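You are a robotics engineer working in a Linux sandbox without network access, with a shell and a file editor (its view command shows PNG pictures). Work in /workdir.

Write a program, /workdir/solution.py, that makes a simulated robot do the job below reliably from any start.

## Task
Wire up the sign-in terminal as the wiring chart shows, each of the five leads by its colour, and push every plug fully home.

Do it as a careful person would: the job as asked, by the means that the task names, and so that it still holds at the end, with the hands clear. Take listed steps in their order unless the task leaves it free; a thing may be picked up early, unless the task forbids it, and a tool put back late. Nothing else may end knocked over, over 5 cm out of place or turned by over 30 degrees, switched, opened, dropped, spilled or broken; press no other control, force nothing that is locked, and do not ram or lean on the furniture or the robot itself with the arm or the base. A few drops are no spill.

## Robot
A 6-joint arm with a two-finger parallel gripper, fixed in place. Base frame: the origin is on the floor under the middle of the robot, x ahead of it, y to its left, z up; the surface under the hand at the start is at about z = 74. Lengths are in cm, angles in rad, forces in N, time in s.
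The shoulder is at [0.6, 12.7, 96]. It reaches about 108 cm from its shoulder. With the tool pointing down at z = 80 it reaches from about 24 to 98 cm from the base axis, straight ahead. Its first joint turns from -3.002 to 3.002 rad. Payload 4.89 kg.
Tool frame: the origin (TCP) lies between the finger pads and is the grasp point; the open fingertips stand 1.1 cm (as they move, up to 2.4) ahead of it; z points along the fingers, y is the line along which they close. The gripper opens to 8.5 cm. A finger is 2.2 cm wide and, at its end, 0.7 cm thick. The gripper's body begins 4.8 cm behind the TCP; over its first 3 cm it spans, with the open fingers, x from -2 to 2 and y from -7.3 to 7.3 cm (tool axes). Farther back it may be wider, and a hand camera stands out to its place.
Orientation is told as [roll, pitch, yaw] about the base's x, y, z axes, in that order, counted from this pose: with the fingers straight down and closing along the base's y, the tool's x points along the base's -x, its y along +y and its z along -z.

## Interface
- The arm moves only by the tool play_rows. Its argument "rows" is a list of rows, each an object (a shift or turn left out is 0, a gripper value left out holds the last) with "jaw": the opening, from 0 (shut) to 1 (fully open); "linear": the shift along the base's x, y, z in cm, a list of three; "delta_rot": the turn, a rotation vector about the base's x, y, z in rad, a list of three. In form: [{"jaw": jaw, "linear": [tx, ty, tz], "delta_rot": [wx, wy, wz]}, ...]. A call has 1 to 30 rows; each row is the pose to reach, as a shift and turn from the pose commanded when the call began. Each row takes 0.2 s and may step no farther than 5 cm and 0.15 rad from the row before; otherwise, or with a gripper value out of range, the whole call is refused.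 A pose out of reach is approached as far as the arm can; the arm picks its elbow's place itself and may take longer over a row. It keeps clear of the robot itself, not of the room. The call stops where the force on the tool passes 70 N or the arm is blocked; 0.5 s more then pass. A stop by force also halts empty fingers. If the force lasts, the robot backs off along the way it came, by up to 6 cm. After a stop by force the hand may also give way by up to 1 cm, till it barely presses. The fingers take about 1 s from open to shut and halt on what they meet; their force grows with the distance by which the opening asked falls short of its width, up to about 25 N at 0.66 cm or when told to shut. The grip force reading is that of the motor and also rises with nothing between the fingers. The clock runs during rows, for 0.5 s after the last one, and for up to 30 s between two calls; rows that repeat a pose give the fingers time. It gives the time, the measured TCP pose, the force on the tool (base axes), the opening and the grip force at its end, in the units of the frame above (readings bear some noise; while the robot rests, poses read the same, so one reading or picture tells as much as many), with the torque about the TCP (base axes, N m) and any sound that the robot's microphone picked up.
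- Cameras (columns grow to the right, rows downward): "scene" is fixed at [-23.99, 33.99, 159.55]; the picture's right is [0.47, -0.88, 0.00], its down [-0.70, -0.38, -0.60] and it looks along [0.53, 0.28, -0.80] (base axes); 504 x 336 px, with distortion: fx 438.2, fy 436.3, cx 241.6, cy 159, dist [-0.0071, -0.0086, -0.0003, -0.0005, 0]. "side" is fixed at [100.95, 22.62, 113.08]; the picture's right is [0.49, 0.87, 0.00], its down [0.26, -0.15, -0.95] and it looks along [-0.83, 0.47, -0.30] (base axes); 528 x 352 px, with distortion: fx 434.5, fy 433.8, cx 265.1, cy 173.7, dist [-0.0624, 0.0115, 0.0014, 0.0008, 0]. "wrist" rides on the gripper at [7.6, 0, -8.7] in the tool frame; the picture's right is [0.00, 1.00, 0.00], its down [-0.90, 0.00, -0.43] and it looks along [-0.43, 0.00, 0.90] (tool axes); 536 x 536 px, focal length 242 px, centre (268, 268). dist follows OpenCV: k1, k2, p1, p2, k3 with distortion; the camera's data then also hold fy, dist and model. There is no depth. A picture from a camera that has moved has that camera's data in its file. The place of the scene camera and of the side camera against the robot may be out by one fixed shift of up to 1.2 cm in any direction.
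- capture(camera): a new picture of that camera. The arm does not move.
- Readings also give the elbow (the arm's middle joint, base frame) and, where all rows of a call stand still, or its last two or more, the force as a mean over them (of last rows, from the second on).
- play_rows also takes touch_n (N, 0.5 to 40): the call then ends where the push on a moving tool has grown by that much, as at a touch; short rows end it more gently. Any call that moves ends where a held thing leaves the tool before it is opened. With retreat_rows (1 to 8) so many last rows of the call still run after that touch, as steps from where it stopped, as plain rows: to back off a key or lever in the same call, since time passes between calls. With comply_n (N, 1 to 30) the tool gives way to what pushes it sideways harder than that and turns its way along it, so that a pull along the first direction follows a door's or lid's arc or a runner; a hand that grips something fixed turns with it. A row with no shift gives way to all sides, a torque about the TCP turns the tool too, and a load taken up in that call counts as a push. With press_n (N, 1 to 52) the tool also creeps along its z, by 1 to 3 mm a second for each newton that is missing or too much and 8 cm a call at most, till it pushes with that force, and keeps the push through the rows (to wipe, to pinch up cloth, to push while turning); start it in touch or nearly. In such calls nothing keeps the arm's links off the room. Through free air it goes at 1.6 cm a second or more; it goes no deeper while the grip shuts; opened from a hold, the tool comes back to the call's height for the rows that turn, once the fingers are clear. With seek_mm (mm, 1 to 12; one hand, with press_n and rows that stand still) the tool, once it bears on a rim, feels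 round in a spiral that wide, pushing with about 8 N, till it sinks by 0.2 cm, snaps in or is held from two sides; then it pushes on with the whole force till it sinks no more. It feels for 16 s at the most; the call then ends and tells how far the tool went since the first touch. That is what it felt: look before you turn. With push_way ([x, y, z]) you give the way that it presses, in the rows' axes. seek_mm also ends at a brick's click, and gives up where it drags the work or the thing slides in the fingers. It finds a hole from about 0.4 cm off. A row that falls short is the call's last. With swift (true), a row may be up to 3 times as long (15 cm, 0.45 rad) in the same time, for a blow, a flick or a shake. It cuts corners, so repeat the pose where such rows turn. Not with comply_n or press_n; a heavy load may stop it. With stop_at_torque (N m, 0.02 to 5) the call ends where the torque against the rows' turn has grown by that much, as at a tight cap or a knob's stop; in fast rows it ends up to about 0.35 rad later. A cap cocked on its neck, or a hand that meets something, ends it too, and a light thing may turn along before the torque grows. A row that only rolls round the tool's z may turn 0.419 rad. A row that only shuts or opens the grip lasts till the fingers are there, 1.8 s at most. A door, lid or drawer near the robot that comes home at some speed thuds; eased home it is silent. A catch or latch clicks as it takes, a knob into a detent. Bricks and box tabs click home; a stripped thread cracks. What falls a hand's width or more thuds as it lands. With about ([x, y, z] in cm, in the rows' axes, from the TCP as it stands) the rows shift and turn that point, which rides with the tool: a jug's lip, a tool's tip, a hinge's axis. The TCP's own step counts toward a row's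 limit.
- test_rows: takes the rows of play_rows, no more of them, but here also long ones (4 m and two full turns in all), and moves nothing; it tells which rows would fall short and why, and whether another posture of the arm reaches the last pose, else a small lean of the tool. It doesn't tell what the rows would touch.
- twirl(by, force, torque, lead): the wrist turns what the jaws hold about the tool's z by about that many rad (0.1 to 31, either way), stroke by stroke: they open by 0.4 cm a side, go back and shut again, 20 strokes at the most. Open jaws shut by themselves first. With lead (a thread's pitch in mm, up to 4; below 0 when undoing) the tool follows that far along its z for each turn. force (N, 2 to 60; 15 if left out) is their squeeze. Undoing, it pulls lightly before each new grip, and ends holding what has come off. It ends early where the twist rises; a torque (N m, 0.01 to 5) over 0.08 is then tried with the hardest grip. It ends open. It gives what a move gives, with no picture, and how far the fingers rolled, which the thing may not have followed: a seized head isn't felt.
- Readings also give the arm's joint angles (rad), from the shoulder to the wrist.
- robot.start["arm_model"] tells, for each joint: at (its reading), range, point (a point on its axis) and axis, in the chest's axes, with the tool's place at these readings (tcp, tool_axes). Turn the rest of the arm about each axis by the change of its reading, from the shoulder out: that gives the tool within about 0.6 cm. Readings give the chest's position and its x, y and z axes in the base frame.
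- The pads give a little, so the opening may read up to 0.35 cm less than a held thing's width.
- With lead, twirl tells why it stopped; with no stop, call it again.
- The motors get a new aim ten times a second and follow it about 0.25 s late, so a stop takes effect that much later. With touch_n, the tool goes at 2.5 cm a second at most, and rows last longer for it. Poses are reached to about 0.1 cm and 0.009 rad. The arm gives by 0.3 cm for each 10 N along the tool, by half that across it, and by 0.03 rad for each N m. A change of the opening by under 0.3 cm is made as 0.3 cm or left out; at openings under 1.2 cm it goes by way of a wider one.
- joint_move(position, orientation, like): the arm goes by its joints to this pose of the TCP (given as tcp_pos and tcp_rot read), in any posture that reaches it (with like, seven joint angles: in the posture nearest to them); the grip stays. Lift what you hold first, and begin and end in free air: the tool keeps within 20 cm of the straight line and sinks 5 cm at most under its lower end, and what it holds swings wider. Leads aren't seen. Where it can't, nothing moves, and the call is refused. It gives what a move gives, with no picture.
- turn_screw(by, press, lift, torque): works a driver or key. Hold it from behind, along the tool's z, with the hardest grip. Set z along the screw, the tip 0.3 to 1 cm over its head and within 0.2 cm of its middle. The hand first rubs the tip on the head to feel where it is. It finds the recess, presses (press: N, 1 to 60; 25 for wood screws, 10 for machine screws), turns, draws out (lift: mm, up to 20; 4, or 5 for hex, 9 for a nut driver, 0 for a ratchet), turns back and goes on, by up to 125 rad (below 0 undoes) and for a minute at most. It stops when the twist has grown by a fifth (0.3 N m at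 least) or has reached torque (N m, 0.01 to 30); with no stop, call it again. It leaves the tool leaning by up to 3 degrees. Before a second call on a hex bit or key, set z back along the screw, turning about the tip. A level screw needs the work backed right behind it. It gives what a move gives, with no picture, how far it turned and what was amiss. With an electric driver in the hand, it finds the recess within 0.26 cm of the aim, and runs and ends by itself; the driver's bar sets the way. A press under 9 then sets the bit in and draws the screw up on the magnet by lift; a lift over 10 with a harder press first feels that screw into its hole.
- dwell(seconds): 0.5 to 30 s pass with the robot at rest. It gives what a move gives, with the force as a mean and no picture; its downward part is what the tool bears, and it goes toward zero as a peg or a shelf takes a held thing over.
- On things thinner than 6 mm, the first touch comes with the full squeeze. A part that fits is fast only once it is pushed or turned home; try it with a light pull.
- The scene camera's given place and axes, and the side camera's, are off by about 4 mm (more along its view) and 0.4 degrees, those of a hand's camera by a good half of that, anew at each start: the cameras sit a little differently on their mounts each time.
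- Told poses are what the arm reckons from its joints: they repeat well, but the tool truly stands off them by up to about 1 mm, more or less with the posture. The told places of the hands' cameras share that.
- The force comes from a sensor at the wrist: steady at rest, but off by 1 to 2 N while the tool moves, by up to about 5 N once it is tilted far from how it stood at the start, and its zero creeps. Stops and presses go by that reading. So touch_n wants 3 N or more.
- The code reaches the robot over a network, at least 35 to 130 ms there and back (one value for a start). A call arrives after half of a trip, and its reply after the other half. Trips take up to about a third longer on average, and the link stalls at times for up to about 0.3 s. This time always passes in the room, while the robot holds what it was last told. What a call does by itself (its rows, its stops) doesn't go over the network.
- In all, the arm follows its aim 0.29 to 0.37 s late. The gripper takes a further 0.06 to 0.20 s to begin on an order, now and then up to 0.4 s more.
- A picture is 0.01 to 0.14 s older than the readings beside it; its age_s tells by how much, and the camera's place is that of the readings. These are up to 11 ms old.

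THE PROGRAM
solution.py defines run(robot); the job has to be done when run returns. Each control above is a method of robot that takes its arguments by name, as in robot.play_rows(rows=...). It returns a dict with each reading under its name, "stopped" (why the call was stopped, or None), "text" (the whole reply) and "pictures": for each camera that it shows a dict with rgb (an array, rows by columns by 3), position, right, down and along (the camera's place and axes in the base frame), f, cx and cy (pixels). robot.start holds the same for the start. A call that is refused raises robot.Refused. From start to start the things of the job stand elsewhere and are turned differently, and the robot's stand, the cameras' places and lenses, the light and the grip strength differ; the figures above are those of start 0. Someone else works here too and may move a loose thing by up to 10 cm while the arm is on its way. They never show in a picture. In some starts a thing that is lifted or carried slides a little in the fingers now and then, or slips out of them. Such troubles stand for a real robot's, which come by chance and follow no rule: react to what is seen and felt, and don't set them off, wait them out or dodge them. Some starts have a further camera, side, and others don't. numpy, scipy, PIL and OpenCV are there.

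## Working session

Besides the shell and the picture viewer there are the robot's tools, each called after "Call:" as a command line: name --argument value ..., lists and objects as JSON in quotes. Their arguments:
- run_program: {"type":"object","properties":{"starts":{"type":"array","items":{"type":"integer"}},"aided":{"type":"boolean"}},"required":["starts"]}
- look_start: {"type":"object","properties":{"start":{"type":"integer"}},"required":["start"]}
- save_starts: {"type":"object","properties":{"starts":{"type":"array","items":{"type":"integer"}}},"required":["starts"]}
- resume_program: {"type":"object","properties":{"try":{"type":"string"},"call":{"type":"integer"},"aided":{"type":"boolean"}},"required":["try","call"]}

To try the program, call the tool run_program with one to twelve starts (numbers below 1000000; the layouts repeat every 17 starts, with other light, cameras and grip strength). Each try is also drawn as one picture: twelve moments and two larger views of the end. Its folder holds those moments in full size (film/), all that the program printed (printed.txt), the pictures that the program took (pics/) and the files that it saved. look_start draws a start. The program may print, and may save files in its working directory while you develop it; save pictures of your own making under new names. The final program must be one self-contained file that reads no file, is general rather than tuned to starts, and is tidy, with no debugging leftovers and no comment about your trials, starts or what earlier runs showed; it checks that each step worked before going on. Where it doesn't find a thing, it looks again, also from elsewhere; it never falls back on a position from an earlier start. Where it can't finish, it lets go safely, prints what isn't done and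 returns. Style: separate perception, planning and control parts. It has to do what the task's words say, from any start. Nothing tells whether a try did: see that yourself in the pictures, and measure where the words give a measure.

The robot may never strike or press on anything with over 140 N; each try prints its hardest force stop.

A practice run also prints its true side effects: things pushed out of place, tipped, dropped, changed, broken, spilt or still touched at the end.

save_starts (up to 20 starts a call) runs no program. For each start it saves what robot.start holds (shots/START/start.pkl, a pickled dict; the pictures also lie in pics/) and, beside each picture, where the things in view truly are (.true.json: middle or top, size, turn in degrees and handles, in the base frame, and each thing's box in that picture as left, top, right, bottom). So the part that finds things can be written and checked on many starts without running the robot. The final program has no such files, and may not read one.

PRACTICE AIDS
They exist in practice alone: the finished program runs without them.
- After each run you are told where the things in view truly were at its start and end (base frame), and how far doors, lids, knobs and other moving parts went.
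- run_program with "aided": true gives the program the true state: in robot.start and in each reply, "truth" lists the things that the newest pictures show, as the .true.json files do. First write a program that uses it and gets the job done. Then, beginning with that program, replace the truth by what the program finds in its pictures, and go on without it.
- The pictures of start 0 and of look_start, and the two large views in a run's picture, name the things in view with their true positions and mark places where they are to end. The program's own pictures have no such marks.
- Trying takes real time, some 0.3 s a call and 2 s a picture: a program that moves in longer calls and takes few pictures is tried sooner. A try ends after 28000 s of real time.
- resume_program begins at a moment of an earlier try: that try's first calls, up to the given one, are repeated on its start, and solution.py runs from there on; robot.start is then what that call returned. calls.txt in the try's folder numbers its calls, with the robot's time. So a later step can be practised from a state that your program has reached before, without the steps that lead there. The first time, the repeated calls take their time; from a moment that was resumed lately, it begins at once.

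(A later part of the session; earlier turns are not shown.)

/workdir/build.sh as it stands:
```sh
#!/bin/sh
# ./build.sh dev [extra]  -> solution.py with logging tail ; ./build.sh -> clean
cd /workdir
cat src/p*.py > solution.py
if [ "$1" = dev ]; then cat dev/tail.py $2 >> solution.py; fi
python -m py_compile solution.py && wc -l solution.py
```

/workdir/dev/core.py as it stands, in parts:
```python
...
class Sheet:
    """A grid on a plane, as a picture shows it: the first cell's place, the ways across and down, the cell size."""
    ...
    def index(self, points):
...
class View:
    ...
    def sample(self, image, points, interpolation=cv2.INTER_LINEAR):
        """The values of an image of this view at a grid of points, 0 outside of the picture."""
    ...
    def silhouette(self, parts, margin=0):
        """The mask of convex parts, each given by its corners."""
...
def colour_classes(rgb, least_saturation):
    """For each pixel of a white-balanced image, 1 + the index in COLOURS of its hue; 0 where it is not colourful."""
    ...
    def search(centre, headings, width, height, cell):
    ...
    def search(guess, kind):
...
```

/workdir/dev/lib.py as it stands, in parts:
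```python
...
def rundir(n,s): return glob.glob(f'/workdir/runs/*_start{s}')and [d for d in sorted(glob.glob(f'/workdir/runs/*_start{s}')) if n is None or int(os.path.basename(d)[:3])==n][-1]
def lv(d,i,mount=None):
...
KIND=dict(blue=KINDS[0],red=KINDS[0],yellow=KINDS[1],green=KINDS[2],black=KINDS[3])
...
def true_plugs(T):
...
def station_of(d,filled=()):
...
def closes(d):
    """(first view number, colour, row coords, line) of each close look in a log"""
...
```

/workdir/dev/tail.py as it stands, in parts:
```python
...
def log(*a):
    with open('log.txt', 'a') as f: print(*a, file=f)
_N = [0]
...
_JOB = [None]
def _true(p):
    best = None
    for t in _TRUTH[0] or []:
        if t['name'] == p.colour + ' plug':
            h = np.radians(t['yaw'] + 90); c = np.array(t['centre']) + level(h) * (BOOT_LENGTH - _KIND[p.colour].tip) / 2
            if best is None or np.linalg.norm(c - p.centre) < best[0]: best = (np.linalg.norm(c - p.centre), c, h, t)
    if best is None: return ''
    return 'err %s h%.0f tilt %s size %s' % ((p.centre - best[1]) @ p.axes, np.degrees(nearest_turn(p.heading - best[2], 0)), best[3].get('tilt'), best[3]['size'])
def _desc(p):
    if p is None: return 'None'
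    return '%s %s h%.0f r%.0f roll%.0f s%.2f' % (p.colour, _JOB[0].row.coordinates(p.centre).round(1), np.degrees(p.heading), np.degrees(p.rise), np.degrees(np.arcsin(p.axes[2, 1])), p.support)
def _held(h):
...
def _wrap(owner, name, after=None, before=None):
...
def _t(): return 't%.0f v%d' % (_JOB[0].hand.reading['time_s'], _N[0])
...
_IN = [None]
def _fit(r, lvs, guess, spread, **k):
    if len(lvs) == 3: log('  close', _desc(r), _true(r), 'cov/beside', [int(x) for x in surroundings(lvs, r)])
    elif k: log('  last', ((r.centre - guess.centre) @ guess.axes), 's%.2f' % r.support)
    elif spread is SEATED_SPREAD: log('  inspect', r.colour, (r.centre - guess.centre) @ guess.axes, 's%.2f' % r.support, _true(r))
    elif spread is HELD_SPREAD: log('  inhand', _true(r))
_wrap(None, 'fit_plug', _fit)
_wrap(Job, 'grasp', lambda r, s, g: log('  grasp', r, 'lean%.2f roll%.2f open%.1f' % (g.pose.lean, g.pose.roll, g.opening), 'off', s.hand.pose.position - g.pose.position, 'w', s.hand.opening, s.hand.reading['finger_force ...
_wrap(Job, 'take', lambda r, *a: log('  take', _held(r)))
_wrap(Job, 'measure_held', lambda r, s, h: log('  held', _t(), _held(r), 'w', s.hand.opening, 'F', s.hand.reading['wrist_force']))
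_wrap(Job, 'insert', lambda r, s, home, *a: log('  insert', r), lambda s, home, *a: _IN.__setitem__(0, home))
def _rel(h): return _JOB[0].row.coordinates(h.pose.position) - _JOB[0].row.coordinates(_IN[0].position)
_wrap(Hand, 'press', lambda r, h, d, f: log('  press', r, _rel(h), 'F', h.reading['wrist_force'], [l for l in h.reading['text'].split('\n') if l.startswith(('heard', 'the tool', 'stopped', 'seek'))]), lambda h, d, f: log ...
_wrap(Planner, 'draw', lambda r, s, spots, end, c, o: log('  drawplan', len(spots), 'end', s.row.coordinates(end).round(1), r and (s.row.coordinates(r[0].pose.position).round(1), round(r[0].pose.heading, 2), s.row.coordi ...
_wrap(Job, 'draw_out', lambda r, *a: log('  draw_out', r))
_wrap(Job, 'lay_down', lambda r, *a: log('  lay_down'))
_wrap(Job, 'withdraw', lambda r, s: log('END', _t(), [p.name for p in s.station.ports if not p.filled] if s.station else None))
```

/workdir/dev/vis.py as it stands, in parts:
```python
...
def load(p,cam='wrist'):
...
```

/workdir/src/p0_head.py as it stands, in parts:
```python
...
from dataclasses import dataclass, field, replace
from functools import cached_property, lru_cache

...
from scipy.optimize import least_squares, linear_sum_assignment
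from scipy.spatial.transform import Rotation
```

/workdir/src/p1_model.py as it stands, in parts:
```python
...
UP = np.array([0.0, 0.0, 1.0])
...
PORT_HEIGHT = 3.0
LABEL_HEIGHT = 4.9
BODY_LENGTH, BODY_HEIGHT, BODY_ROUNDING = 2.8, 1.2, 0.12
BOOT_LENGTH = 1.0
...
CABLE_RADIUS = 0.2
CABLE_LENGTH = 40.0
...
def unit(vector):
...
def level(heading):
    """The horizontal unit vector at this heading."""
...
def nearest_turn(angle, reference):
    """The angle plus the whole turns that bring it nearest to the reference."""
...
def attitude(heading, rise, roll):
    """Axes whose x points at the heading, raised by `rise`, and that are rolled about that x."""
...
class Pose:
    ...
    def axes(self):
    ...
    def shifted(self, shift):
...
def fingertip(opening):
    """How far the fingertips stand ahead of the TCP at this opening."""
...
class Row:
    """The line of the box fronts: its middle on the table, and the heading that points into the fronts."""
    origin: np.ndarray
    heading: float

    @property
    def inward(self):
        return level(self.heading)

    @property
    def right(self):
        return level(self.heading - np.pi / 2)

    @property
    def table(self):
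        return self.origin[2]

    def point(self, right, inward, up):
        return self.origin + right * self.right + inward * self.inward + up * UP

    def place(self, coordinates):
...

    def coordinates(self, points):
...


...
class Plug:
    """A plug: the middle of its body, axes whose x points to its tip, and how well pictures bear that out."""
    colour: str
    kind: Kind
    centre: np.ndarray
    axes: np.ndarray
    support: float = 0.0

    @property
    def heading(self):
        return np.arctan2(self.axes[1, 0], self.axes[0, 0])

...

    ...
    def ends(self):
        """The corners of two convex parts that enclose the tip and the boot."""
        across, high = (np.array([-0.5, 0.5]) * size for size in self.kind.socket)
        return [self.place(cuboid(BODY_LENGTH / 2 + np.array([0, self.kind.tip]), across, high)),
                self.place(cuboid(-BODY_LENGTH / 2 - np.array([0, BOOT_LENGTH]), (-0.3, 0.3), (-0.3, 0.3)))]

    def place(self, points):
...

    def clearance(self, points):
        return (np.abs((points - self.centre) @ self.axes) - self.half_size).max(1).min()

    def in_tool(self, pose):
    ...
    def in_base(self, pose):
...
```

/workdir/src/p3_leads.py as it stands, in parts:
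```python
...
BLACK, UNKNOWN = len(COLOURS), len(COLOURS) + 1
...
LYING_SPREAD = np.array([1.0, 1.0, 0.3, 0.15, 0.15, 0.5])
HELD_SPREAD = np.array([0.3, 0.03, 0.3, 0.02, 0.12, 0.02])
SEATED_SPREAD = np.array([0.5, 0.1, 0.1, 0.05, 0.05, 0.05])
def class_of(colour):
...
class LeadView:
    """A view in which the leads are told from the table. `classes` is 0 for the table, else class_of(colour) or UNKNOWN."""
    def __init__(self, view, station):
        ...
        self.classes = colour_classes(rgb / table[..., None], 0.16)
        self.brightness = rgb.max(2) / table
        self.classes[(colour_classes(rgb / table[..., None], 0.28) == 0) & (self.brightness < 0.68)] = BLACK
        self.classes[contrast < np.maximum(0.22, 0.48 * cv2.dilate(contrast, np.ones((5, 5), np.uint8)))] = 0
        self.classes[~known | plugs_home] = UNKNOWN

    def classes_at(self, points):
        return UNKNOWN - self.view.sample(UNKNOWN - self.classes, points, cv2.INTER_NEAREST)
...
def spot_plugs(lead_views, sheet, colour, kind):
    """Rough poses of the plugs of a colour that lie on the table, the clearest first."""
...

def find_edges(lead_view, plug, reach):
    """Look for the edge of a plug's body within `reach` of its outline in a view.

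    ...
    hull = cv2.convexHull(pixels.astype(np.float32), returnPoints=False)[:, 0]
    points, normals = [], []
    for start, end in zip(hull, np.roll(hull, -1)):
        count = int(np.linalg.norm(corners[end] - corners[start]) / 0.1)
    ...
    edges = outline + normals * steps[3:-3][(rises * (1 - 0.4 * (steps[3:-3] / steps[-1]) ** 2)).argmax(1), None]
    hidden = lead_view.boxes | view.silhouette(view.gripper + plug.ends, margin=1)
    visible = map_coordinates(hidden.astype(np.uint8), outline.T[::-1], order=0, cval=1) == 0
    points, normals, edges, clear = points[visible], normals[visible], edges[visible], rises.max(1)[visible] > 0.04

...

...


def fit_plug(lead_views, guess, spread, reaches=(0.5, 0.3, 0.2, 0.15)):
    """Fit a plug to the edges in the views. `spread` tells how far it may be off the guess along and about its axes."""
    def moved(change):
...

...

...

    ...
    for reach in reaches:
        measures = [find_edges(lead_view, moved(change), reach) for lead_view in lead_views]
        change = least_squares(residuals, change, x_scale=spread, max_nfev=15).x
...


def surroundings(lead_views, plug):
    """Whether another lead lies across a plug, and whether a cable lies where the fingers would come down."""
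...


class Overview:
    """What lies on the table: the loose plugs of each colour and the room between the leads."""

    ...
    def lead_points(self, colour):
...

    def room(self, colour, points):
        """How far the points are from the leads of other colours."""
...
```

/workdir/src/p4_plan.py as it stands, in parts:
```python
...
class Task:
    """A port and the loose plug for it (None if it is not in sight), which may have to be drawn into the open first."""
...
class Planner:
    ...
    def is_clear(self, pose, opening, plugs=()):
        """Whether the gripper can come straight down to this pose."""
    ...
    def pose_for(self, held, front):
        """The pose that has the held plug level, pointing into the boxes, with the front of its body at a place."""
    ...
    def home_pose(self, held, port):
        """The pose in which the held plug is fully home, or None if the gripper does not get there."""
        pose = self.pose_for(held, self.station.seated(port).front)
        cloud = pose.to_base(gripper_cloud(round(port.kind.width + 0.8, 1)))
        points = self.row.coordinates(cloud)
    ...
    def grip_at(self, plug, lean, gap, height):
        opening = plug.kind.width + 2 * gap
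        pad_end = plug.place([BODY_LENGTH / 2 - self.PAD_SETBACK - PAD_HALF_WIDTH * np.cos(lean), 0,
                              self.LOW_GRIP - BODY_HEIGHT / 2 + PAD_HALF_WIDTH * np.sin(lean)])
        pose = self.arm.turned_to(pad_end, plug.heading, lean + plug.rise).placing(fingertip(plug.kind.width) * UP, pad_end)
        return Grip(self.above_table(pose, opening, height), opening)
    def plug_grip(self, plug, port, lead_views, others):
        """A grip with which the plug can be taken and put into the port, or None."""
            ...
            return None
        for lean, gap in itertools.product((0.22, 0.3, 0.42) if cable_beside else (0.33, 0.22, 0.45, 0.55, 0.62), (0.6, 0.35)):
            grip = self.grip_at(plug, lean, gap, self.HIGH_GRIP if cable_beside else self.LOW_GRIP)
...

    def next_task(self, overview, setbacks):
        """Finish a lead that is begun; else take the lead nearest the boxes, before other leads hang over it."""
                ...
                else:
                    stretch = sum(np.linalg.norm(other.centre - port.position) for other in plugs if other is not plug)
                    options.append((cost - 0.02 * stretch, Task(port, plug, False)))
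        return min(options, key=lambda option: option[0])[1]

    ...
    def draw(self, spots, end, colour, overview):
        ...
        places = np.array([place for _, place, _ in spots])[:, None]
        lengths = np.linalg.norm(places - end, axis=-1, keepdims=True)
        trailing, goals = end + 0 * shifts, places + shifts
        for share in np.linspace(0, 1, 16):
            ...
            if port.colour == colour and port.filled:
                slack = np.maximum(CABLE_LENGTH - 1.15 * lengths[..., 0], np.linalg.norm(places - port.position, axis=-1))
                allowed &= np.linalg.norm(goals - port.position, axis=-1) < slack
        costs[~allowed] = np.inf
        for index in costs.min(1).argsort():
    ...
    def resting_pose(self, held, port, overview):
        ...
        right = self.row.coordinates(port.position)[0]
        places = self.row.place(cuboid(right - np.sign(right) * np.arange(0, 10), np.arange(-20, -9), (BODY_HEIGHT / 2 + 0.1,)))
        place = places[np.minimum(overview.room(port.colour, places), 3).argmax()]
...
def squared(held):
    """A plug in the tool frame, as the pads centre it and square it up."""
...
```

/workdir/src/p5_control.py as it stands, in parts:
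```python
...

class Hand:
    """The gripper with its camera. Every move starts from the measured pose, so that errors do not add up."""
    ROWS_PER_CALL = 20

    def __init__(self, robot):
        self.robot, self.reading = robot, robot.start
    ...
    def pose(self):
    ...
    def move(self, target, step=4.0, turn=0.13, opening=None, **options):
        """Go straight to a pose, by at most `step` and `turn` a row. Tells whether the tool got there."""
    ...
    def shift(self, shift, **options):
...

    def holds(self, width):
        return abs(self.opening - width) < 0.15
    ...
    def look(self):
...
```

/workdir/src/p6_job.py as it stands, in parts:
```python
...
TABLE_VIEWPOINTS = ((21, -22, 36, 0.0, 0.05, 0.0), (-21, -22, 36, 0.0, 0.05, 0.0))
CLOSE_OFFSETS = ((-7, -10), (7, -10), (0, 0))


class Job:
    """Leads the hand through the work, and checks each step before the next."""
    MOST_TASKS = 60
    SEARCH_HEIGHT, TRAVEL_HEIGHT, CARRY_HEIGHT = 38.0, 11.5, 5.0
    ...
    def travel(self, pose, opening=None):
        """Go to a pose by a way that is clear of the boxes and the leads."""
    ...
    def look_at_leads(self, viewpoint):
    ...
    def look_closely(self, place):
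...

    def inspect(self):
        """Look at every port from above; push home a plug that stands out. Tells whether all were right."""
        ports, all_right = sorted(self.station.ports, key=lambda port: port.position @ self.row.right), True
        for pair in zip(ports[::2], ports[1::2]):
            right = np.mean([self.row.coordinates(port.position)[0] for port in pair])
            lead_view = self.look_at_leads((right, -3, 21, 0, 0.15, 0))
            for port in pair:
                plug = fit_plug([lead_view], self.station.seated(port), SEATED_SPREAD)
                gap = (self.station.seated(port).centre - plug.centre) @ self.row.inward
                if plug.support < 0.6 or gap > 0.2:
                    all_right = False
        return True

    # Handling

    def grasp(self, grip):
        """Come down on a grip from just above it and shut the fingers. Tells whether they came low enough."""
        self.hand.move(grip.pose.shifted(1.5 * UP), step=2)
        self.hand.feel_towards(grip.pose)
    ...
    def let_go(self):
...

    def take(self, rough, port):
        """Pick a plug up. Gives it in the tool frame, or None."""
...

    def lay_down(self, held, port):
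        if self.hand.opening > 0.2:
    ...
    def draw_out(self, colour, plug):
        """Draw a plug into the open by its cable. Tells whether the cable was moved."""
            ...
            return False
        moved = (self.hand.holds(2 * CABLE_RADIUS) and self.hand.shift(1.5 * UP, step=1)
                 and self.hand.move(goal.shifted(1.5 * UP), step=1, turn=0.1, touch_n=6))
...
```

View /workdir/v/a.png

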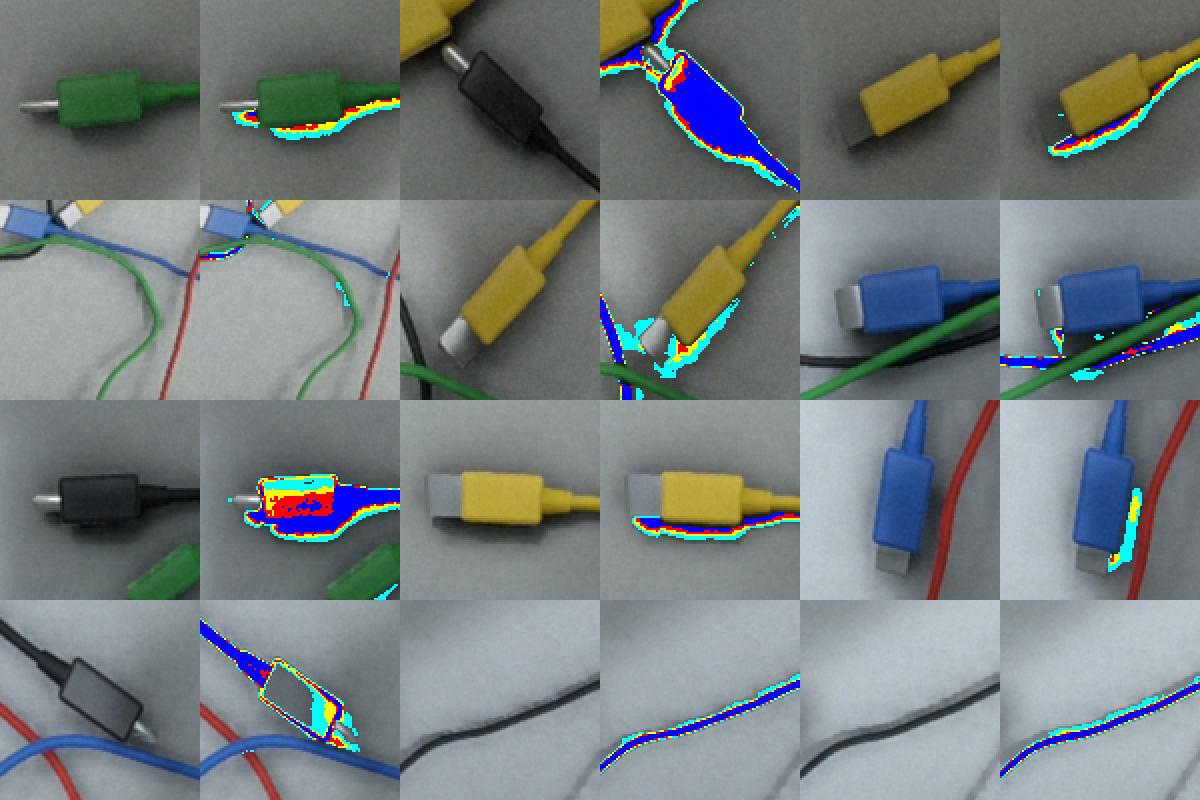

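```bash
cd /workdir
python - <<'E'
def sub(p, pairs):
    s=open(p).read()
    for a,b in pairs:
        assert s.count(a)==1,(p,a,s.count(a))
        s=s.replace(a,b)
    open(p,'w').write(s)
import builtins
open('/workdir/dev/sub.py','w').write('''
def sub(p, *pairs):
    p='/workdir/'+p; s=open(p).read()
    for a,b in zip(pairs[::2],pairs[1::2]):
        assert s.count(a)==1,(p,a,s.count(a))
        s=s.replace(a,b)
    open(p,'w').write(s)
def between(p, a, b, new):
    p='/workdir/'+p; s=open(p).read()
    assert s.count(a)==1,(a,s.count(a)); i=s.index(a); j=s.index(b,i+1) if b else len(s)
    open(p,'w').write(s[:i]+new+s[j:])
''')
E
cd dev && python - <<'E'
from sub import *
sub('src/p0_head.py','from scipy.spatial.transform','from scipy.sparse.csgraph import dijkstra\nfrom scipy.spatial.distance import cdist\nfrom scipy.spatial.transform')
sub('src/p1_model.py',
'''    support: float = 0.0

    @property
    def heading''','''    support: float = 0.0
    on_side: bool = False

    @property
    def heading''',
'''    @property
    def half_size(self):
        return np.array([BODY_LENGTH, self.kind.width, BODY_HEIGHT]) / 2
''','''    @property
    def width(self):
        return BODY_HEIGHT if self.on_side else self.kind.width

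    @property
    def height(self):
        return self.kind.width if self.on_side else BODY_HEIGHT

    @property
    def half_size(self):
        return np.array([BODY_LENGTH, self.width, self.height]) / 2
''',
'''        across, high = (np.array([-0.5, 0.5]) * size for size in self.kind.socket)
''','''        across, high = np.outer(self.kind.socket, (-0.5, 0.5))[::-1 if self.on_side else 1]
''',
'''    def clearance(self, points):
        return (np.abs((points''','''    def turned_over(self):
        """The plug as it would lie on the next face of its body."""
        return replace(self, on_side=not self.on_side, centre=self.place([0, 0, (self.width - self.height) / 2]))

    def clearance(self, points):
        return (np.abs((points''')
sub('src/p3_leads.py',
'''        self.brightness = rgb.max(2) / table
        self.classes[(colour_classes(rgb / table[..., None], 0.28) == 0) & (self.brightness < 0.68)] = BLACK
''','''        brightness = rgb.max(2) / table
        self.classes[(colour_classes(rgb / table[..., None], 0.28) == 0) & (brightness < 0.68)] = BLACK
''',
'''        self.classes[~known | plugs_home] = UNKNOWN
''','''        self.classes[~known | plugs_home] = UNKNOWN
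        self.maybe_shadow = ((self.classes == BLACK) & (brightness > 0.4)).astype(np.uint8)
''',
'''def find_edges(lead_view, plug, reach):''','''def find_edges(lead_view, plug, reach, is_held):''',
'''    hidden = lead_view.boxes | view.silhouette(view.gripper + plug.ends, margin=1)
''','''    tip, boot = plug.ends
    hidden = view.silhouette([*view.gripper, boot], margin=1)
    if not is_held:
        hidden |= lead_view.boxes | view.silhouette([tip], margin=1)
''',
'''reaches=(0.5, 0.3, 0.2, 0.15)):''','''reaches=(0.5, 0.3, 0.2, 0.15), is_held=False):''',
'''moved(change), reach) for''','''moved(change), reach, is_held) for''')
between('src/p3_leads.py','def surroundings(','class Overview','''def fit_lying_plug(lead_views, rough):
    """Fit a plug that lies flat or, if the views clearly say so, on its side."""
    flat = fit_plug(lead_views, rough, LYING_SPREAD)
    on_side = fit_plug(lead_views, flat.turned_over(), LYING_SPREAD)
    return on_side if on_side.support > flat.support + 0.1 else flat


def surroundings(lead_views, plug):
    """Whether another lead lies across a plug, and whether a cable lies where the fingers would come down."""
    above = max(lead_views, key=lambda lead_view: unit(lead_view.view.centre - plug.centre)[2]
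                - (lead_view.classes_at(plug.centre[None, None])[0, 0] == UNKNOWN))
    length, half, high = plug.half_size
    x, y = np.meshgrid(np.arange(-3, 4, 0.05), np.arange(-2.5, 2.5, 0.05))
    top_points, foot_points = (plug.place(np.dstack([x, y, np.full_like(x, z)])) for z in (high, CABLE_RADIUS - high))
    top, foot = (above.classes_at(points) * (1 - above.view.sample(above.maybe_shadow, points, cv2.INTER_NEAREST))
                 for points in (top_points, foot_points))
    body = above.view.silhouette([plug.body, *plug.ends], margin=3).astype(np.uint8)
    around = above.view.sample(body, foot_points, cv2.INTER_NEAREST) == 0
    on_plug = (x > -length) & np.where(x < length, np.abs(y) < half - 0.15, (np.abs(y) < 0.2) & (x < length + 0.8))
    covered = any(((top == number) & on_plug).sum() > 40 and ((foot == number) & around).sum() > 120
                  for number in range(1, UNKNOWN) if number != class_of(plug.colour))
    under_fingers = around & (x > -1.7) & (x < 1.0) & (np.abs(y) < half + 1.3)
    return covered, ((foot > 0) & (foot < UNKNOWN) & under_fingers).sum() > 60


''')
sub('src/p3_leads.py','''    def room(self''','''    def along_lead(self, colour, end, places):
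        """How far the places are from a lead's end, measured along the lead. Gaps in it count fourfold."""
        nodes = np.vstack([end, places, np.unique((self.lead_points(colour) / 0.4).round(), axis=0) * 0.4])[:, :2]
        spans = cdist(nodes, nodes) + 1e-6
        return dijkstra(np.maximum(spans, 4 * spans - 3), indices=0)[1:len(places) + 1]

    def room(self''')
sub('src/p4_plan.py',
'''round(port.kind.width + 0.8, 1)''','''round(held.width + 0.8, 1)''',
'''        opening = plug.kind.width + 2 * gap
''','''        opening = plug.width + 2 * gap
''',
'''self.LOW_GRIP - BODY_HEIGHT / 2 + PAD''','''self.LOW_GRIP - plug.height / 2 + PAD''',
'''fingertip(plug.kind.width) * UP''','''fingertip(plug.width) * UP''',
'''(0.22, 0.3, 0.42) if cable_beside else (0.33, 0.22, 0.45, 0.55, 0.62), (0.6, 0.35)):''','''(0.22, 0.33, 0.45, 0.55) if cable_beside else (0.33, 0.22, 0.45, 0.55, 0.62), (0.6, 0.35)):''',
'''                    stretch = sum(np.linalg.norm(other.centre - port.position) for other in plugs if other is not plug)
                    options.append((cost - 0.02 * stretch, Task(port, plug, False)))
''','''                    span = min((np.linalg.norm(other.centre - port.position) for other in plugs if other is not plug), default=36)
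                    options.append((cost + 0.5 * max(32 - span, 0) - 0.02 * span, Task(port, plug, False)))
''',
'''        lengths = np.linalg.norm(places - end, axis=-1, keepdims=True)
''','''        lengths = overview.along_lead(colour, end, places[:, 0])[:, None, None]
''',
'''np.maximum(CABLE_LENGTH - 1.15 * lengths[..., 0], np.linalg.norm(places - port.position, axis=-1))
                allowed &= np.linalg.norm(goals - port.position, axis=-1) < slack
''','''CABLE_LENGTH - 1.15 * lengths[..., 0]
                allowed &= np.linalg.norm(goals - port.position, axis=-1) < slack
''',
'''(BODY_HEIGHT / 2 + 0.1,)))''','''(held.height / 2 + 0.1,)))''')
between('src/p5_control.py','    def holds(','    @property\n    def heard_snap','''    def holds(self, plug):
        return abs(self.opening - plug.width) < 0.1

    def nudge(self, shift):
        """Shift the aim a little, also against a load."""
        self.reading = self.robot.play_rows(rows=[{'linear': shift.tolist()}] * 2)

    def push(self, direction, home, rim_force):
        """Push a held plug straight on in small steps, and ease off again. Tells how that ended.

        A socket gives way as the force grows and ends with a snap; its rim does not give at all."""
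        at_rest, outcome = self.reading['wrist_force'] @ direction, None
        light_depth, snapped = -np.inf, False
        while outcome is None:
            self.nudge(0.12 * direction)
            depth = (self.pose.position - home.position) @ direction
            force = at_rest - self.reading['wrist_force'] @ direction
            snapped = snapped or self.heard_snap
            light_depth = depth if force < 6.5 else light_depth
            if snapped:
                outcome = Push.HOME if force > 16 or depth > 0.7 else None
            elif force > rim_force and depth - light_depth < 0.09 and depth < -0.45:
                outcome = Push.ON_RIM
            elif force > 32 or depth > 0.7 or self.reading['stopped']:
                outcome = Push.FAILED
        self.nudge(-self.GIVE * force * direction)
        return outcome

''')
sub('src/p5_control.py','''class Hand:''','''class Push(Enum):
    HOME, ON_RIM, FAILED = range(3)


class Hand:''','''    ROWS_PER_CALL = 20
''','''    ROWS_PER_CALL = 20
    GIVE = 0.018
''')
sub('src/p0_head.py','from functools','from enum import Enum\nfrom functools')
between('src/p6_job.py','    def inspect(','    # Handling','''    def inspect(self):
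        """Look at every port from above, and push home a plug that stands out. Tells whether all were right."""
        ports, faults = sorted(self.station.ports, key=lambda port: port.position @ self.row.right), []
        for pair in zip(ports[::2], ports[1::2]):
            right = np.mean([self.row.coordinates(port.position)[0] for port in pair])
            lead_views = [self.look_at_leads((right + across, -4, 21, 0, 0.15, 0)) for across in (-3, 3)]
            for port in pair:
                seated = self.station.seated(port)
                plug = max((fit_plug(lead_views, replace(seated, on_side=on_side), SEATED_SPREAD)
                            for on_side in {False, port.kind.is_round}), key=lambda plug: plug.support)
                if plug.support < 0.6 or (seated.centre - plug.centre) @ self.row.inward > 0.2:
                    faults.append((port, plug))
        for port, plug in faults:
            port.filled = False
            port.filled = plug.support >= 0.6 and self.push_again(plug, port)
        return not faults

''')
between('src/p6_job.py','    def take(','    def lay_down','''    def pick(self, plug, grip):
        """Shut the fingers on a plug if it is still in its place. Gives it in the tool frame, or None."""
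        if not self.travel(grip.pose.shifted(6 * UP), grip.opening):
            return None
        last_look = fit_plug([LeadView(self.hand.look(), self.station)], plug, LYING_SPREAD / 10, reaches=(0.3, 0.2))
        if last_look.support < 0.5 or np.linalg.norm(last_look.centre - plug.centre) > 0.25 or not self.grasp(grip):
            return None
        plug = min(plug, plug.turned_over(), key=lambda plug: abs(plug.width - self.hand.opening))
        if not self.hand.holds(plug):
            self.let_go()
            return None
        return squared(plug.in_tool(self.hand.pose))

    def take(self, rough, port):
        """Measure a loose plug and pick it; draw it into the open if it does not lie free. Gives what `pick` gives."""
        lead_views = self.look_closely(rough.centre)
        sheet = Sheet.around(rough.centre, self.row.right, -self.row.inward, 12, 12, 0.1)
        plugs = spot_plugs(lead_views, sheet, rough.colour, rough.kind)
        if not plugs:
            return None
        plug = fit_lying_plug(lead_views, min(plugs, key=lambda plug: np.linalg.norm(plug.centre - rough.centre)))
        others = [other for other in self.overview.plugs if other is not rough]
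        grip = plug.support > 0.6 and self.planner.plug_grip(plug, port, lead_views, others)
        if not grip:
            self.draw_out(plug.colour, plug)
            return None
        return self.pick(plug, grip)

    def connect(self, rough, port):
        """Take a plug and push it home in its port; lay it down again if that fails. Tells whether it is home."""
        held = self.take(rough, port)
        if held is None:
            return False
        self.hand.shift(self.CARRY_HEIGHT * UP, step=1.5)
        stand_off = port.position - 9 * self.row.inward + (self.CARRY_HEIGHT - PORT_HEIGHT) * UP
        for rim_force in (12, 18) if port.kind.is_round or not held.on_side else ():
            if not (self.hand.move(self.planner.pose_for(held, stand_off), step=2, turn=0.1) and self.hand.holds(held)):
                break
            held = self.measure_held(held)
            home = self.planner.home_pose(held, port)
            if held.support < 0.5 or home is None:
                break
            port.filled = self.insert(home, held, rim_force)
            if port.filled:
                self.let_go()
                return True
        self.lay_down(held, port)
        return False

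    def measure_held(self, held):
        """How the plug sits in the fingers now."""
        plug = fit_plug([LeadView(self.hand.look(), self.station)], held.in_base(self.hand.pose), HELD_SPREAD, is_held=True)
        return squared(plug.in_tool(self.hand.pose))

    def insert(self, home, held, rim_force):
        """Push the held plug into its port, trying round it where the tip meets the rim. Tells whether it is home."""
        inward = self.row.inward
        in_front = home.shifted(-(held.kind.tip + 0.25) * inward)
        outcome = Push.FAILED
        if self.hand.move(in_front.shifted(-1.5 * inward), step=1.5):
            for right, up in SEARCH_OFFSETS:
                self.hand.move(in_front.shifted(right * self.row.right + up * UP), step=0.4)
                outcome = self.hand.push(inward, home, rim_force) if self.hand.holds(held) else Push.FAILED
                if outcome != Push.ON_RIM:
                    break
                self.hand.shift(-0.5 * inward, step=0.25)
        if outcome != Push.HOME:
            self.hand.shift(-3 * inward, step=0.4)
        return outcome == Push.HOME

    def push_again(self, plug, port):
        """Push home a plug that stands in its port."""
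        grip = self.planner.seated_grip(plug)
        held = grip and self.pick(plug, grip)
        if held is None:
            return False
        home = self.hand.pose.shifted((self.station.seated(port).centre - plug.centre) @ self.row.inward * self.row.inward)
        outcome = self.hand.push(self.row.inward, home, np.inf)
        self.let_go()
        return True

''')
sub('src/p6_job.py','''CLOSE_OFFSETS = ((-7, -10), (7, -10), (0, 0))
''','''CLOSE_OFFSETS = ((-7, -10), (7, -10), (0, 0))
SEARCH_OFFSETS = ((0, 0), (0, -0.28), (0, 0.28), (0.24, -0.14), (-0.24, -0.14), (0.24, 0.14), (-0.24, 0.14), (0, -0.55), (0, 0.55))
''','''self.hand.holds(2 * CABLE_RADIUS) and''','''self.hand.opening > 0.05 and''','MOST_TASKS = 60','MOST_TASKS = 36')
sub('src/p4_plan.py','''    def next_task(''','''    def seated_grip(self, plug):
        """A grip on a plug that stands in its port, or None."""
        grips = (self.grip_at(plug, lean, 0.5, 0) for lean in (0.33, 0.45, 0.55, 0.62))
        return next((grip for grip in grips if self.is_clear(grip.pose, grip.opening)), None)

    def next_task(''')
between('dev/tail.py','def _fit(','_wrap(Planner, \'draw\'','''def _fit(r, lvs, guess, spread, **k):
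    if 'reaches' in k: log('  last', ((r.centre - guess.centre) @ guess.axes), 's%.2f' % r.support)
    elif spread is SEATED_SPREAD: log('  inspect', r.colour, r.on_side, (r.centre - guess.centre) @ guess.axes, 's%.2f' % r.support, _true(r))
    elif spread is HELD_SPREAD: _IN.append(_true(r) + ' rise %.0f' % np.degrees(r.rise))
_wrap(None, 'fit_plug', _fit)
_wrap(None, 'fit_lying_plug', lambda r, lvs, g: log('  close', _desc(r), _true(r), 'cov/beside', [int(x) for x in surroundings(lvs, r)]))
_wrap(Job, 'grasp', lambda r, s, g: log('  grasp', r, 'lean%.2f roll%.2f open%.1f' % (g.pose.lean, g.pose.roll, g.opening), 'dz%.2f' % (s.hand.pose.position - g.pose.position)[2], 'w', s.hand.opening, s.hand.reading['finger_force']))
_wrap(Job, 'pick', lambda r, *a: log('  pick', _held(r)))
_wrap(Job, 'measure_held', lambda r, s, h: log('  held', _t(), _held(r), _IN[-1], 'w', s.hand.opening))
_wrap(Job, 'insert', lambda r, s, home, *a: log('  insert', r))
_P = []
def _nudged(r, h, shift):
    _P.append('%.2f/%.0f%s' % ((h.pose.position - _IN[0].position) @ _JOB[0].row.inward, -np.array(h.reading['wrist_force']) @ _JOB[0].row.inward, '*' if h.heard_snap else ''))
_wrap(Hand, 'nudge', _nudged)
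def _pushed(r, h, d, home, f):
    log('  push', r.name, (h.pose.position - home.position)[[0, 2]], ' '.join(_P)); _P.clear()
_wrap(Hand, 'push', _pushed, lambda h, d, home, f: _IN.__setitem__(0, home))
''')
sub('dev/tail.py',"""    with open('log.txt', 'a') as f: print(*a, file=f)""","""    with open('log.txt', 'a') as f: print(' '.join(map(str, a)).replace('np.float64', '').replace('array', ''), file=f)""",
"""'err %s h%.0f tilt %s size %s' % ((p.centre - best[1]) @ p.axes, np.degrees(nearest_turn(p.heading - best[2], 0)), best[3].get('tilt'), best[3]['size'])""",
"""'err %s h%.0f tilt %s z%s' % ((p.centre - best[1]) @ p.axes, np.degrees(nearest_turn(p.heading - best[2], 0)), best[3].get('tilt'), best[3]['foot_top_z'])""",
"""np.degrees(np.arcsin(p.axes[2, 1])), p.support)""","""np.degrees(np.arcsin(p.axes[2, 1])), p.support) + ' SIDE' * p.on_side""",
"""_wrap(Job, 'withdraw', lambda r, s: log('END', _t(), [p.name for p in s.station.ports if not p.filled] if s.station else None))""",
"""_wrap(Job, 'withdraw', lambda r, s: log('END', _t(), 'cpu%.0f' % _time.process_time(), [p.name for p in s.station.ports if not p.filled] if s.station else None))""")
E
cat > t8.py <<'E'
from lib import *
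for s in (0,9):
  d=rundir(9,s); st=station_of(d); L=open(d+'/log.txt').read().split('\n')
  for k,l in enumerate(L):
    if l.startswith('  take x') and L[k+2].startswith('  held'):
        x,z,lean=[float(a) for a in re.match(r'  take x(\S+) z(\S+) lean(\S+)',l).groups()]; lean=np.radians(lean)
        i=int(re.search(r' v(\d+)',L[k+2])[1])-1; v=lv(d,i)
        t=min([t for t in v.truth if t['name'].endswith(' plug')],key=lambda t:np.linalg.norm(t['centre']-v.tool.position)); c=t['name'].split()[0]
        co,si=np.cos(lean),np.sin(lean)
        g=Plug(c,KIND[c],np.array([x,0,z]),np.array([[-co,0,-si],[0,1,0],[si,0,-co]])).in_base(v.tool)
        p=fit_plug([LeadView(v,st)],g,HELD_SPREAD,is_held=True)
        rise=np.radians(90-t['tilt']); tip=np.array(t['centre'])+attitude(np.pi/2,rise,0)[:,0]*(3.8+KIND[c].tip)/2
        print(s,i,c,'s%.2f'%p.support,'rise %.0f true %.0f'%(np.degrees(p.rise),90-t['tilt']),'tip err guess',(g.tip-tip)[1:],'fit',(p.tip-tip)[1:])
E
python t8.py
```

```text
0 30 black s1.00 rise -4 true 0 tip err guess [ 0.01 -0.07] fit [ 0.04 -0.24]
0 42 yellow s1.00 rise -4 true 0 tip err guess [ 0.02 -0.09] fit [ 0.05 -0.29]
0 49 red s0.90 rise -4 true 1 tip err guess [ 0.03 -0.14] fit [ 0.13 -0.31]
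0 58 green s0.93 rise -2 true -1 tip err guess [ 0.03 -0.06] fit [ 0.12 -0.12]
0 65 green s1.00 rise -1 true -3 tip err guess [0.06 0.13] fit [0.07 0.06]
0 72 green s1.00 rise -1 true -3 tip err guess [0.13 0.11] fit [0.12 0.03]
0 92 black s1.00 rise -6 true 4 tip err guess [ 0.06 -0.32] fit [ 0.13 -0.57]
0 112 yellow s1.00 rise -2 true -1 tip err guess [ 0.15 -0.09] fit [ 0.18 -0.23]
0 119 red s1.00 rise -5 true 1 tip err guess [ 0.1  -0.14] fit [ 0.12 -0.41]
0 136 green s1.00 rise -5 true 2 tip err guess [ 0.03 -0.24] fit [ 0.14 -0.39]
0 158 yellow s1.00 rise -1 true -4 tip err guess [0.06 0.17] fit [0.06 0.12]
0 170 red s1.00 rise -3 true 0 tip err guess [ 0.12 -0.08] fit [ 0.17 -0.21]
0 182 red s1.00 rise -4 true 0 tip err guess [ 0.08 -0.08] fit [ 0.13 -0.23]
0 189 red s1.00 rise -2 true -1 tip err guess [ 0.08 -0.05] fit [ 0.11 -0.1 ]
0 201 red s0.95 rise -6 true 3 tip err guess [ 0.15 -0.25] fit [ 0.2  -0.52]
0 208 red s1.00 rise -4 true 1 tip err guess [ 0.1 -0.1] fit [ 0.14 -0.3 ]
0 215 blue s0.96 rise -4 true 0 tip err guess [ 0.07 -0.12] fit [ 0.12 -0.23]
0 222 blue s1.00 rise -1 true -6 tip err guess [-0.02  0.32] fit [0.01 0.31]
0 236 yellow s1.00 rise -2 true -1 tip err guess [ 0.13 -0.12] fit [ 0.15 -0.24]
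0 259 black s1.00 rise -2 true -2 tip err guess [ 0.07 -0.06] fit [ 0.13 -0.09]
0 274 black s1.00 rise -2 true -1 tip err guess [ 0.05 -0.07] fit [ 0.12 -0.16]
0 281 yellow s1.00 rise -3 true -1 tip err guess [ 0.16 -0.12] fit [ 0.19 -0.29]
0 306 black s0.93 rise -3 true -2 tip err guess [0.08 0.05] fit [ 0.14 -0.08]
9 35 blue s1.00 rise -2 true -1 tip err guess [0.03 0.04] fit [ 0.05 -0.03]
9 66 blue s1.00 rise -4 true 0 tip err guess [ 0.05 -0.06] fit [ 0.1  -0.23]
9 73 yellow s1.00 rise -3 true -1 tip err guess [0.04 0.07] fit [ 0.1  -0.13]
9 80 red s1.00 rise -4 true 0 tip err guess [-0.01 -0.05] fit [ 0.05 -0.19]
9 100 red s0.96 rise -4 true 1 tip err guess [ 0.05 -0.12] fit [ 0.14 -0.29]
9 107 blue s1.00 rise -3 true -1 tip err guess [0.03 0.1 ] fit [ 0.02 -0.07]
9 114 yellow s1.00 rise -2 true -1 tip err guess [ 0.   -0.16] fit [ 0.12 -0.17]
9 129 black s1.00 rise -6 true 3 tip err guess [0.06 0.01] fit [ 0.08 -0.38]
9 141 black s0.62 rise 3 true -1 tip err guess [0.06 0.01] fit [0.08 0.26]
9 223 yellow s1.00 rise -4 true 0 tip err guess [ 0.12 -0.04] fit [ 0.13 -0.31]
9 261 yellow s1.00 rise -8 true 5 tip err guess [ 0.15 -0.18] fit [ 0.12 -0.66]
9 287 yellow s1.00 rise -4 true 0 tip err guess [ 0.09 -0.03] fit [ 0.07 -0.29]
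9 320 yellow s1.00 rise -4 true 0 tip err guess [0.04 0.02] fit [ 0.03 -0.24]
9 327 yellow s1.00 rise -9 true 6 tip err guess [ 0.15 -0.1 ] fit [ 0.06 -0.72]
9 368 yellow s1.00 rise -5 true 2 tip err guess [ 0.1  -0.08] fit [ 0.13 -0.36]
```

```bash
cd /workdir/dev && cat > t8.py <<'E'
from lib import *
H=[];C=[]
for s in (0,9):
  d=rundir(9,s); st=station_of(d); L=open(d+'/log.txt').read().split('\n')
  for k,l in enumerate(L):
    if l.startswith('  take x') and L[k+2].startswith('  held'):
        x,z,lean=[float(a) for a in re.match(r'  take x(\S+) z(\S+) lean(\S+)',l).groups()]; lean=np.radians(lean)
        i=int(re.search(r' v(\d+)',L[k+2])[1])-1; v=lv(d,i)
        t=min([t for t in v.truth if t['name'].endswith(' plug')],key=lambda t:np.linalg.norm(t['centre']-v.tool.position)); c=t['name'].split()[0]
        co,si=np.cos(lean),np.sin(lean)
        g=Plug(c,KIND[c],np.array([x,0,z]),np.array([[-co,0,-si],[0,1,0],[si,0,-co]])).in_base(v.tool)
        rise=np.radians(t['tilt']-90); tip=np.array(t['centre'])+attitude(np.pi/2,rise,0)[:,0]*(3.8+KIND[c].tip)/2
        H.append((LeadView(v,st),g,rise,tip))
  for i,c,uvw,line in [x for x in closes(d) if 'tilt 90' in x[3] and 'h-26' not in x[3]][:10]:
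    lvs=[LeadView(lv(d,j),st) for j in range(i,i+3)]
    t=min([p for p in true_plugs(lvs[2].view.truth) if p.colour==c],key=lambda p:np.linalg.norm(p.centre-st.row.place(uvw)))
    if 'h180' not in line: C.append((lvs,t))
for r in (0.12,0.18,0.24,0.3):
    core.BODY_ROUNDING=r
    E=[]
    for l,g,rise,tip in H:
        p=fit_plug([l],g,HELD_SPREAD,is_held=True); E.append([np.degrees(p.rise-rise),*(p.tip-tip)[1:],(g.tip-tip)[2],p.support])
    E=np.array(E); print(r,'held rise,tip y,z,guess z,s',E.mean(0),E.std(0),np.abs(E).max(0))
    E=[]
    for lvs,t in C:
        p=fit_plug(lvs,t,LYING_SPREAD); q=fit_plug(lvs,p.turned_over(),LYING_SPREAD); E.append([*(p.centre-t.centre),np.degrees(p.rise),np.degrees(np.arcsin(p.axes[2,1])),p.support,q.support-p.support])
    E=np.array(E); print('   lying',E.mean(0),E.std(0),E[:,-1].max())
E
python t8.py
```

```text
0.12 held rise,tip y,z,guess z,s [-3.37  0.11 -0.22 -0.06  0.98] [1.25 0.05 0.08 0.14 0.06] [6.82 0.2  0.38 0.44 1.  ]
   lying [ 0.07  0.08 -0.04  0.3   3.04  0.94 -0.12] [0.13 0.05 0.13 1.2  6.35 0.13 0.12] 0.26222116753678215
0.18 held rise,tip y,z,guess z,s [-1.32  0.08 -0.12 -0.06  0.94] [1.59 0.05 0.09 0.14 0.09] [4.88 0.18 0.27 0.44 1.  ]
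   lying [ 0.06  0.06 -0.   -0.08  1.32  0.93 -0.11] [0.13 0.04 0.11 1.37 6.81 0.14 0.11] 0.13429686370862837
0.24 held rise,tip y,z,guess z,s [-0.02  0.07 -0.06 -0.06  0.84] [1.7  0.05 0.09 0.14 0.13] [4.18 0.17 0.2  0.44 1.  ]
   lying [ 0.05  0.04  0.03  0.14 -0.16  0.93 -0.07] [0.14 0.03 0.1  1.31 5.88 0.14 0.12] 0.1399788657978161
0.3 held rise,tip y,z,guess z,s [ 0.7   0.08 -0.01 -0.06  0.73] [1.81 0.06 0.09 0.14 0.2 ] [4.32 0.18 0.18 0.44 1.  ]
   lying [ 0.05  0.02  0.06  0.31  0.05  0.92 -0.03] [0.16 0.04 0.07 0.77 6.69 0.15 0.1 ] 0.04929577464788737
```

```bash
cd /workdir/dev && python - <<'E'
from sub import *
sub('src/p3_leads.py','''    points, normals = [], []
    for start''','''    normals = [level(heading)[:2] for heading in np.linspace(0, 2 * np.pi, 24, endpoint=False)]
    points = [corners[(pixels @ normal).argmax()] for normal in normals]
    for start''')
sub('src/p1_model.py','2.8, 1.2, 0.12','2.8, 1.2, 0.22')
sub('dev/t8.py','(0.12,0.18,0.24,0.3)','(0.18,0.22,0.26)',"    E=np.array(E); print('   lying'","    if r==.22: print(np.array(E))\n    E=np.array(E); print('   lying'")
E
python t8.py
```

```text
0.18 held rise,tip y,z,guess z,s [-2.2   0.13 -0.19 -0.06  0.99] [1.25 0.05 0.09 0.14 0.07] [5.06 0.24 0.34 0.44 1.  ]
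   lying [ 0.07  0.07 -0.02  0.37  2.22  0.93 -0.12] [0.15 0.04 0.09 1.79 5.93 0.13 0.12] 0.17926509613662633
0.22 held rise,tip y,z,guess z,s [-0.81  0.1  -0.11 -0.06  0.98] [1.18 0.05 0.08 0.14 0.07] [4.76 0.21 0.29 0.44 1.  ]
[[ -0.04   0.09  -0.04  -0.58  -5.57   1.    -0.19]
 [  0.02   0.06  -0.     1.05  -7.51   1.    -0.19]
 [  0.08   0.05  -0.03  -0.12  -1.68   1.     0.  ]
 [  0.11   0.01  -0.05  -0.56   3.84   0.93  -0.17]
 [ -0.01   0.07  -0.01  -0.4   -1.5    1.    -0.16]
 [  0.04   0.11  -0.07  -0.25   7.78   0.93  -0.06]
 [  0.05   0.11  -0.05  -0.07   6.32   1.    -0.18]
 [ -0.01   0.04  -0.06   0.24   5.63   1.    -0.03]
 [  0.02   0.08  -0.04  -0.    -1.73   1.    -0.32]
 [  0.04   0.02   0.15  -0.52  -0.87   0.8    0.03]
 [  0.1    0.02   0.02  -0.13   5.5    0.86  -0.07]
 [ -0.     0.07   0.05  -0.56   1.52   0.99   0.01]
 [  0.05   0.07  -0.03   1.87  12.92   0.96  -0.02]
 [  0.06   0.     0.     0.51  -6.24   1.    -0.17]
 [ -0.01   0.06  -0.02   0.15   6.88   1.    -0.18]
 [  0.05   0.06  -0.02  -0.21   5.87   1.    -0.16]
 [ -0.01   0.09  -0.11  -0.72 -14.53   0.97   0.03]
 [  0.76  -0.02   0.27   6.65   2.62   0.4    0.27]
 [  0.04   0.06   0.12   2.93   2.97   0.87  -0.01]]
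   lying [ 0.07  0.06  0.    0.49  1.17  0.93 -0.08] [0.17 0.03 0.09 1.71 6.34 0.14 0.13] 0.2663038548752835
0.26 held rise,tip y,z,guess z,s [ 0.73  0.07 -0.03 -0.06  0.98] [1.13 0.05 0.08 0.14 0.07] [5.84 0.17 0.32 0.44 1.  ]
   lying [0.07 0.03 0.04 0.68 0.46 0.93 0.  ] [0.18 0.04 0.08 1.55 5.12 0.14 0.07] 0.2476369327073552
```

```bash
cd /workdir && sed -i 's/2.8, 1.2, 0.22/2.8, 1.2, 0.24/' src/p1_model.py && ./build.sh dev
```

```text
1509 solution.py
```

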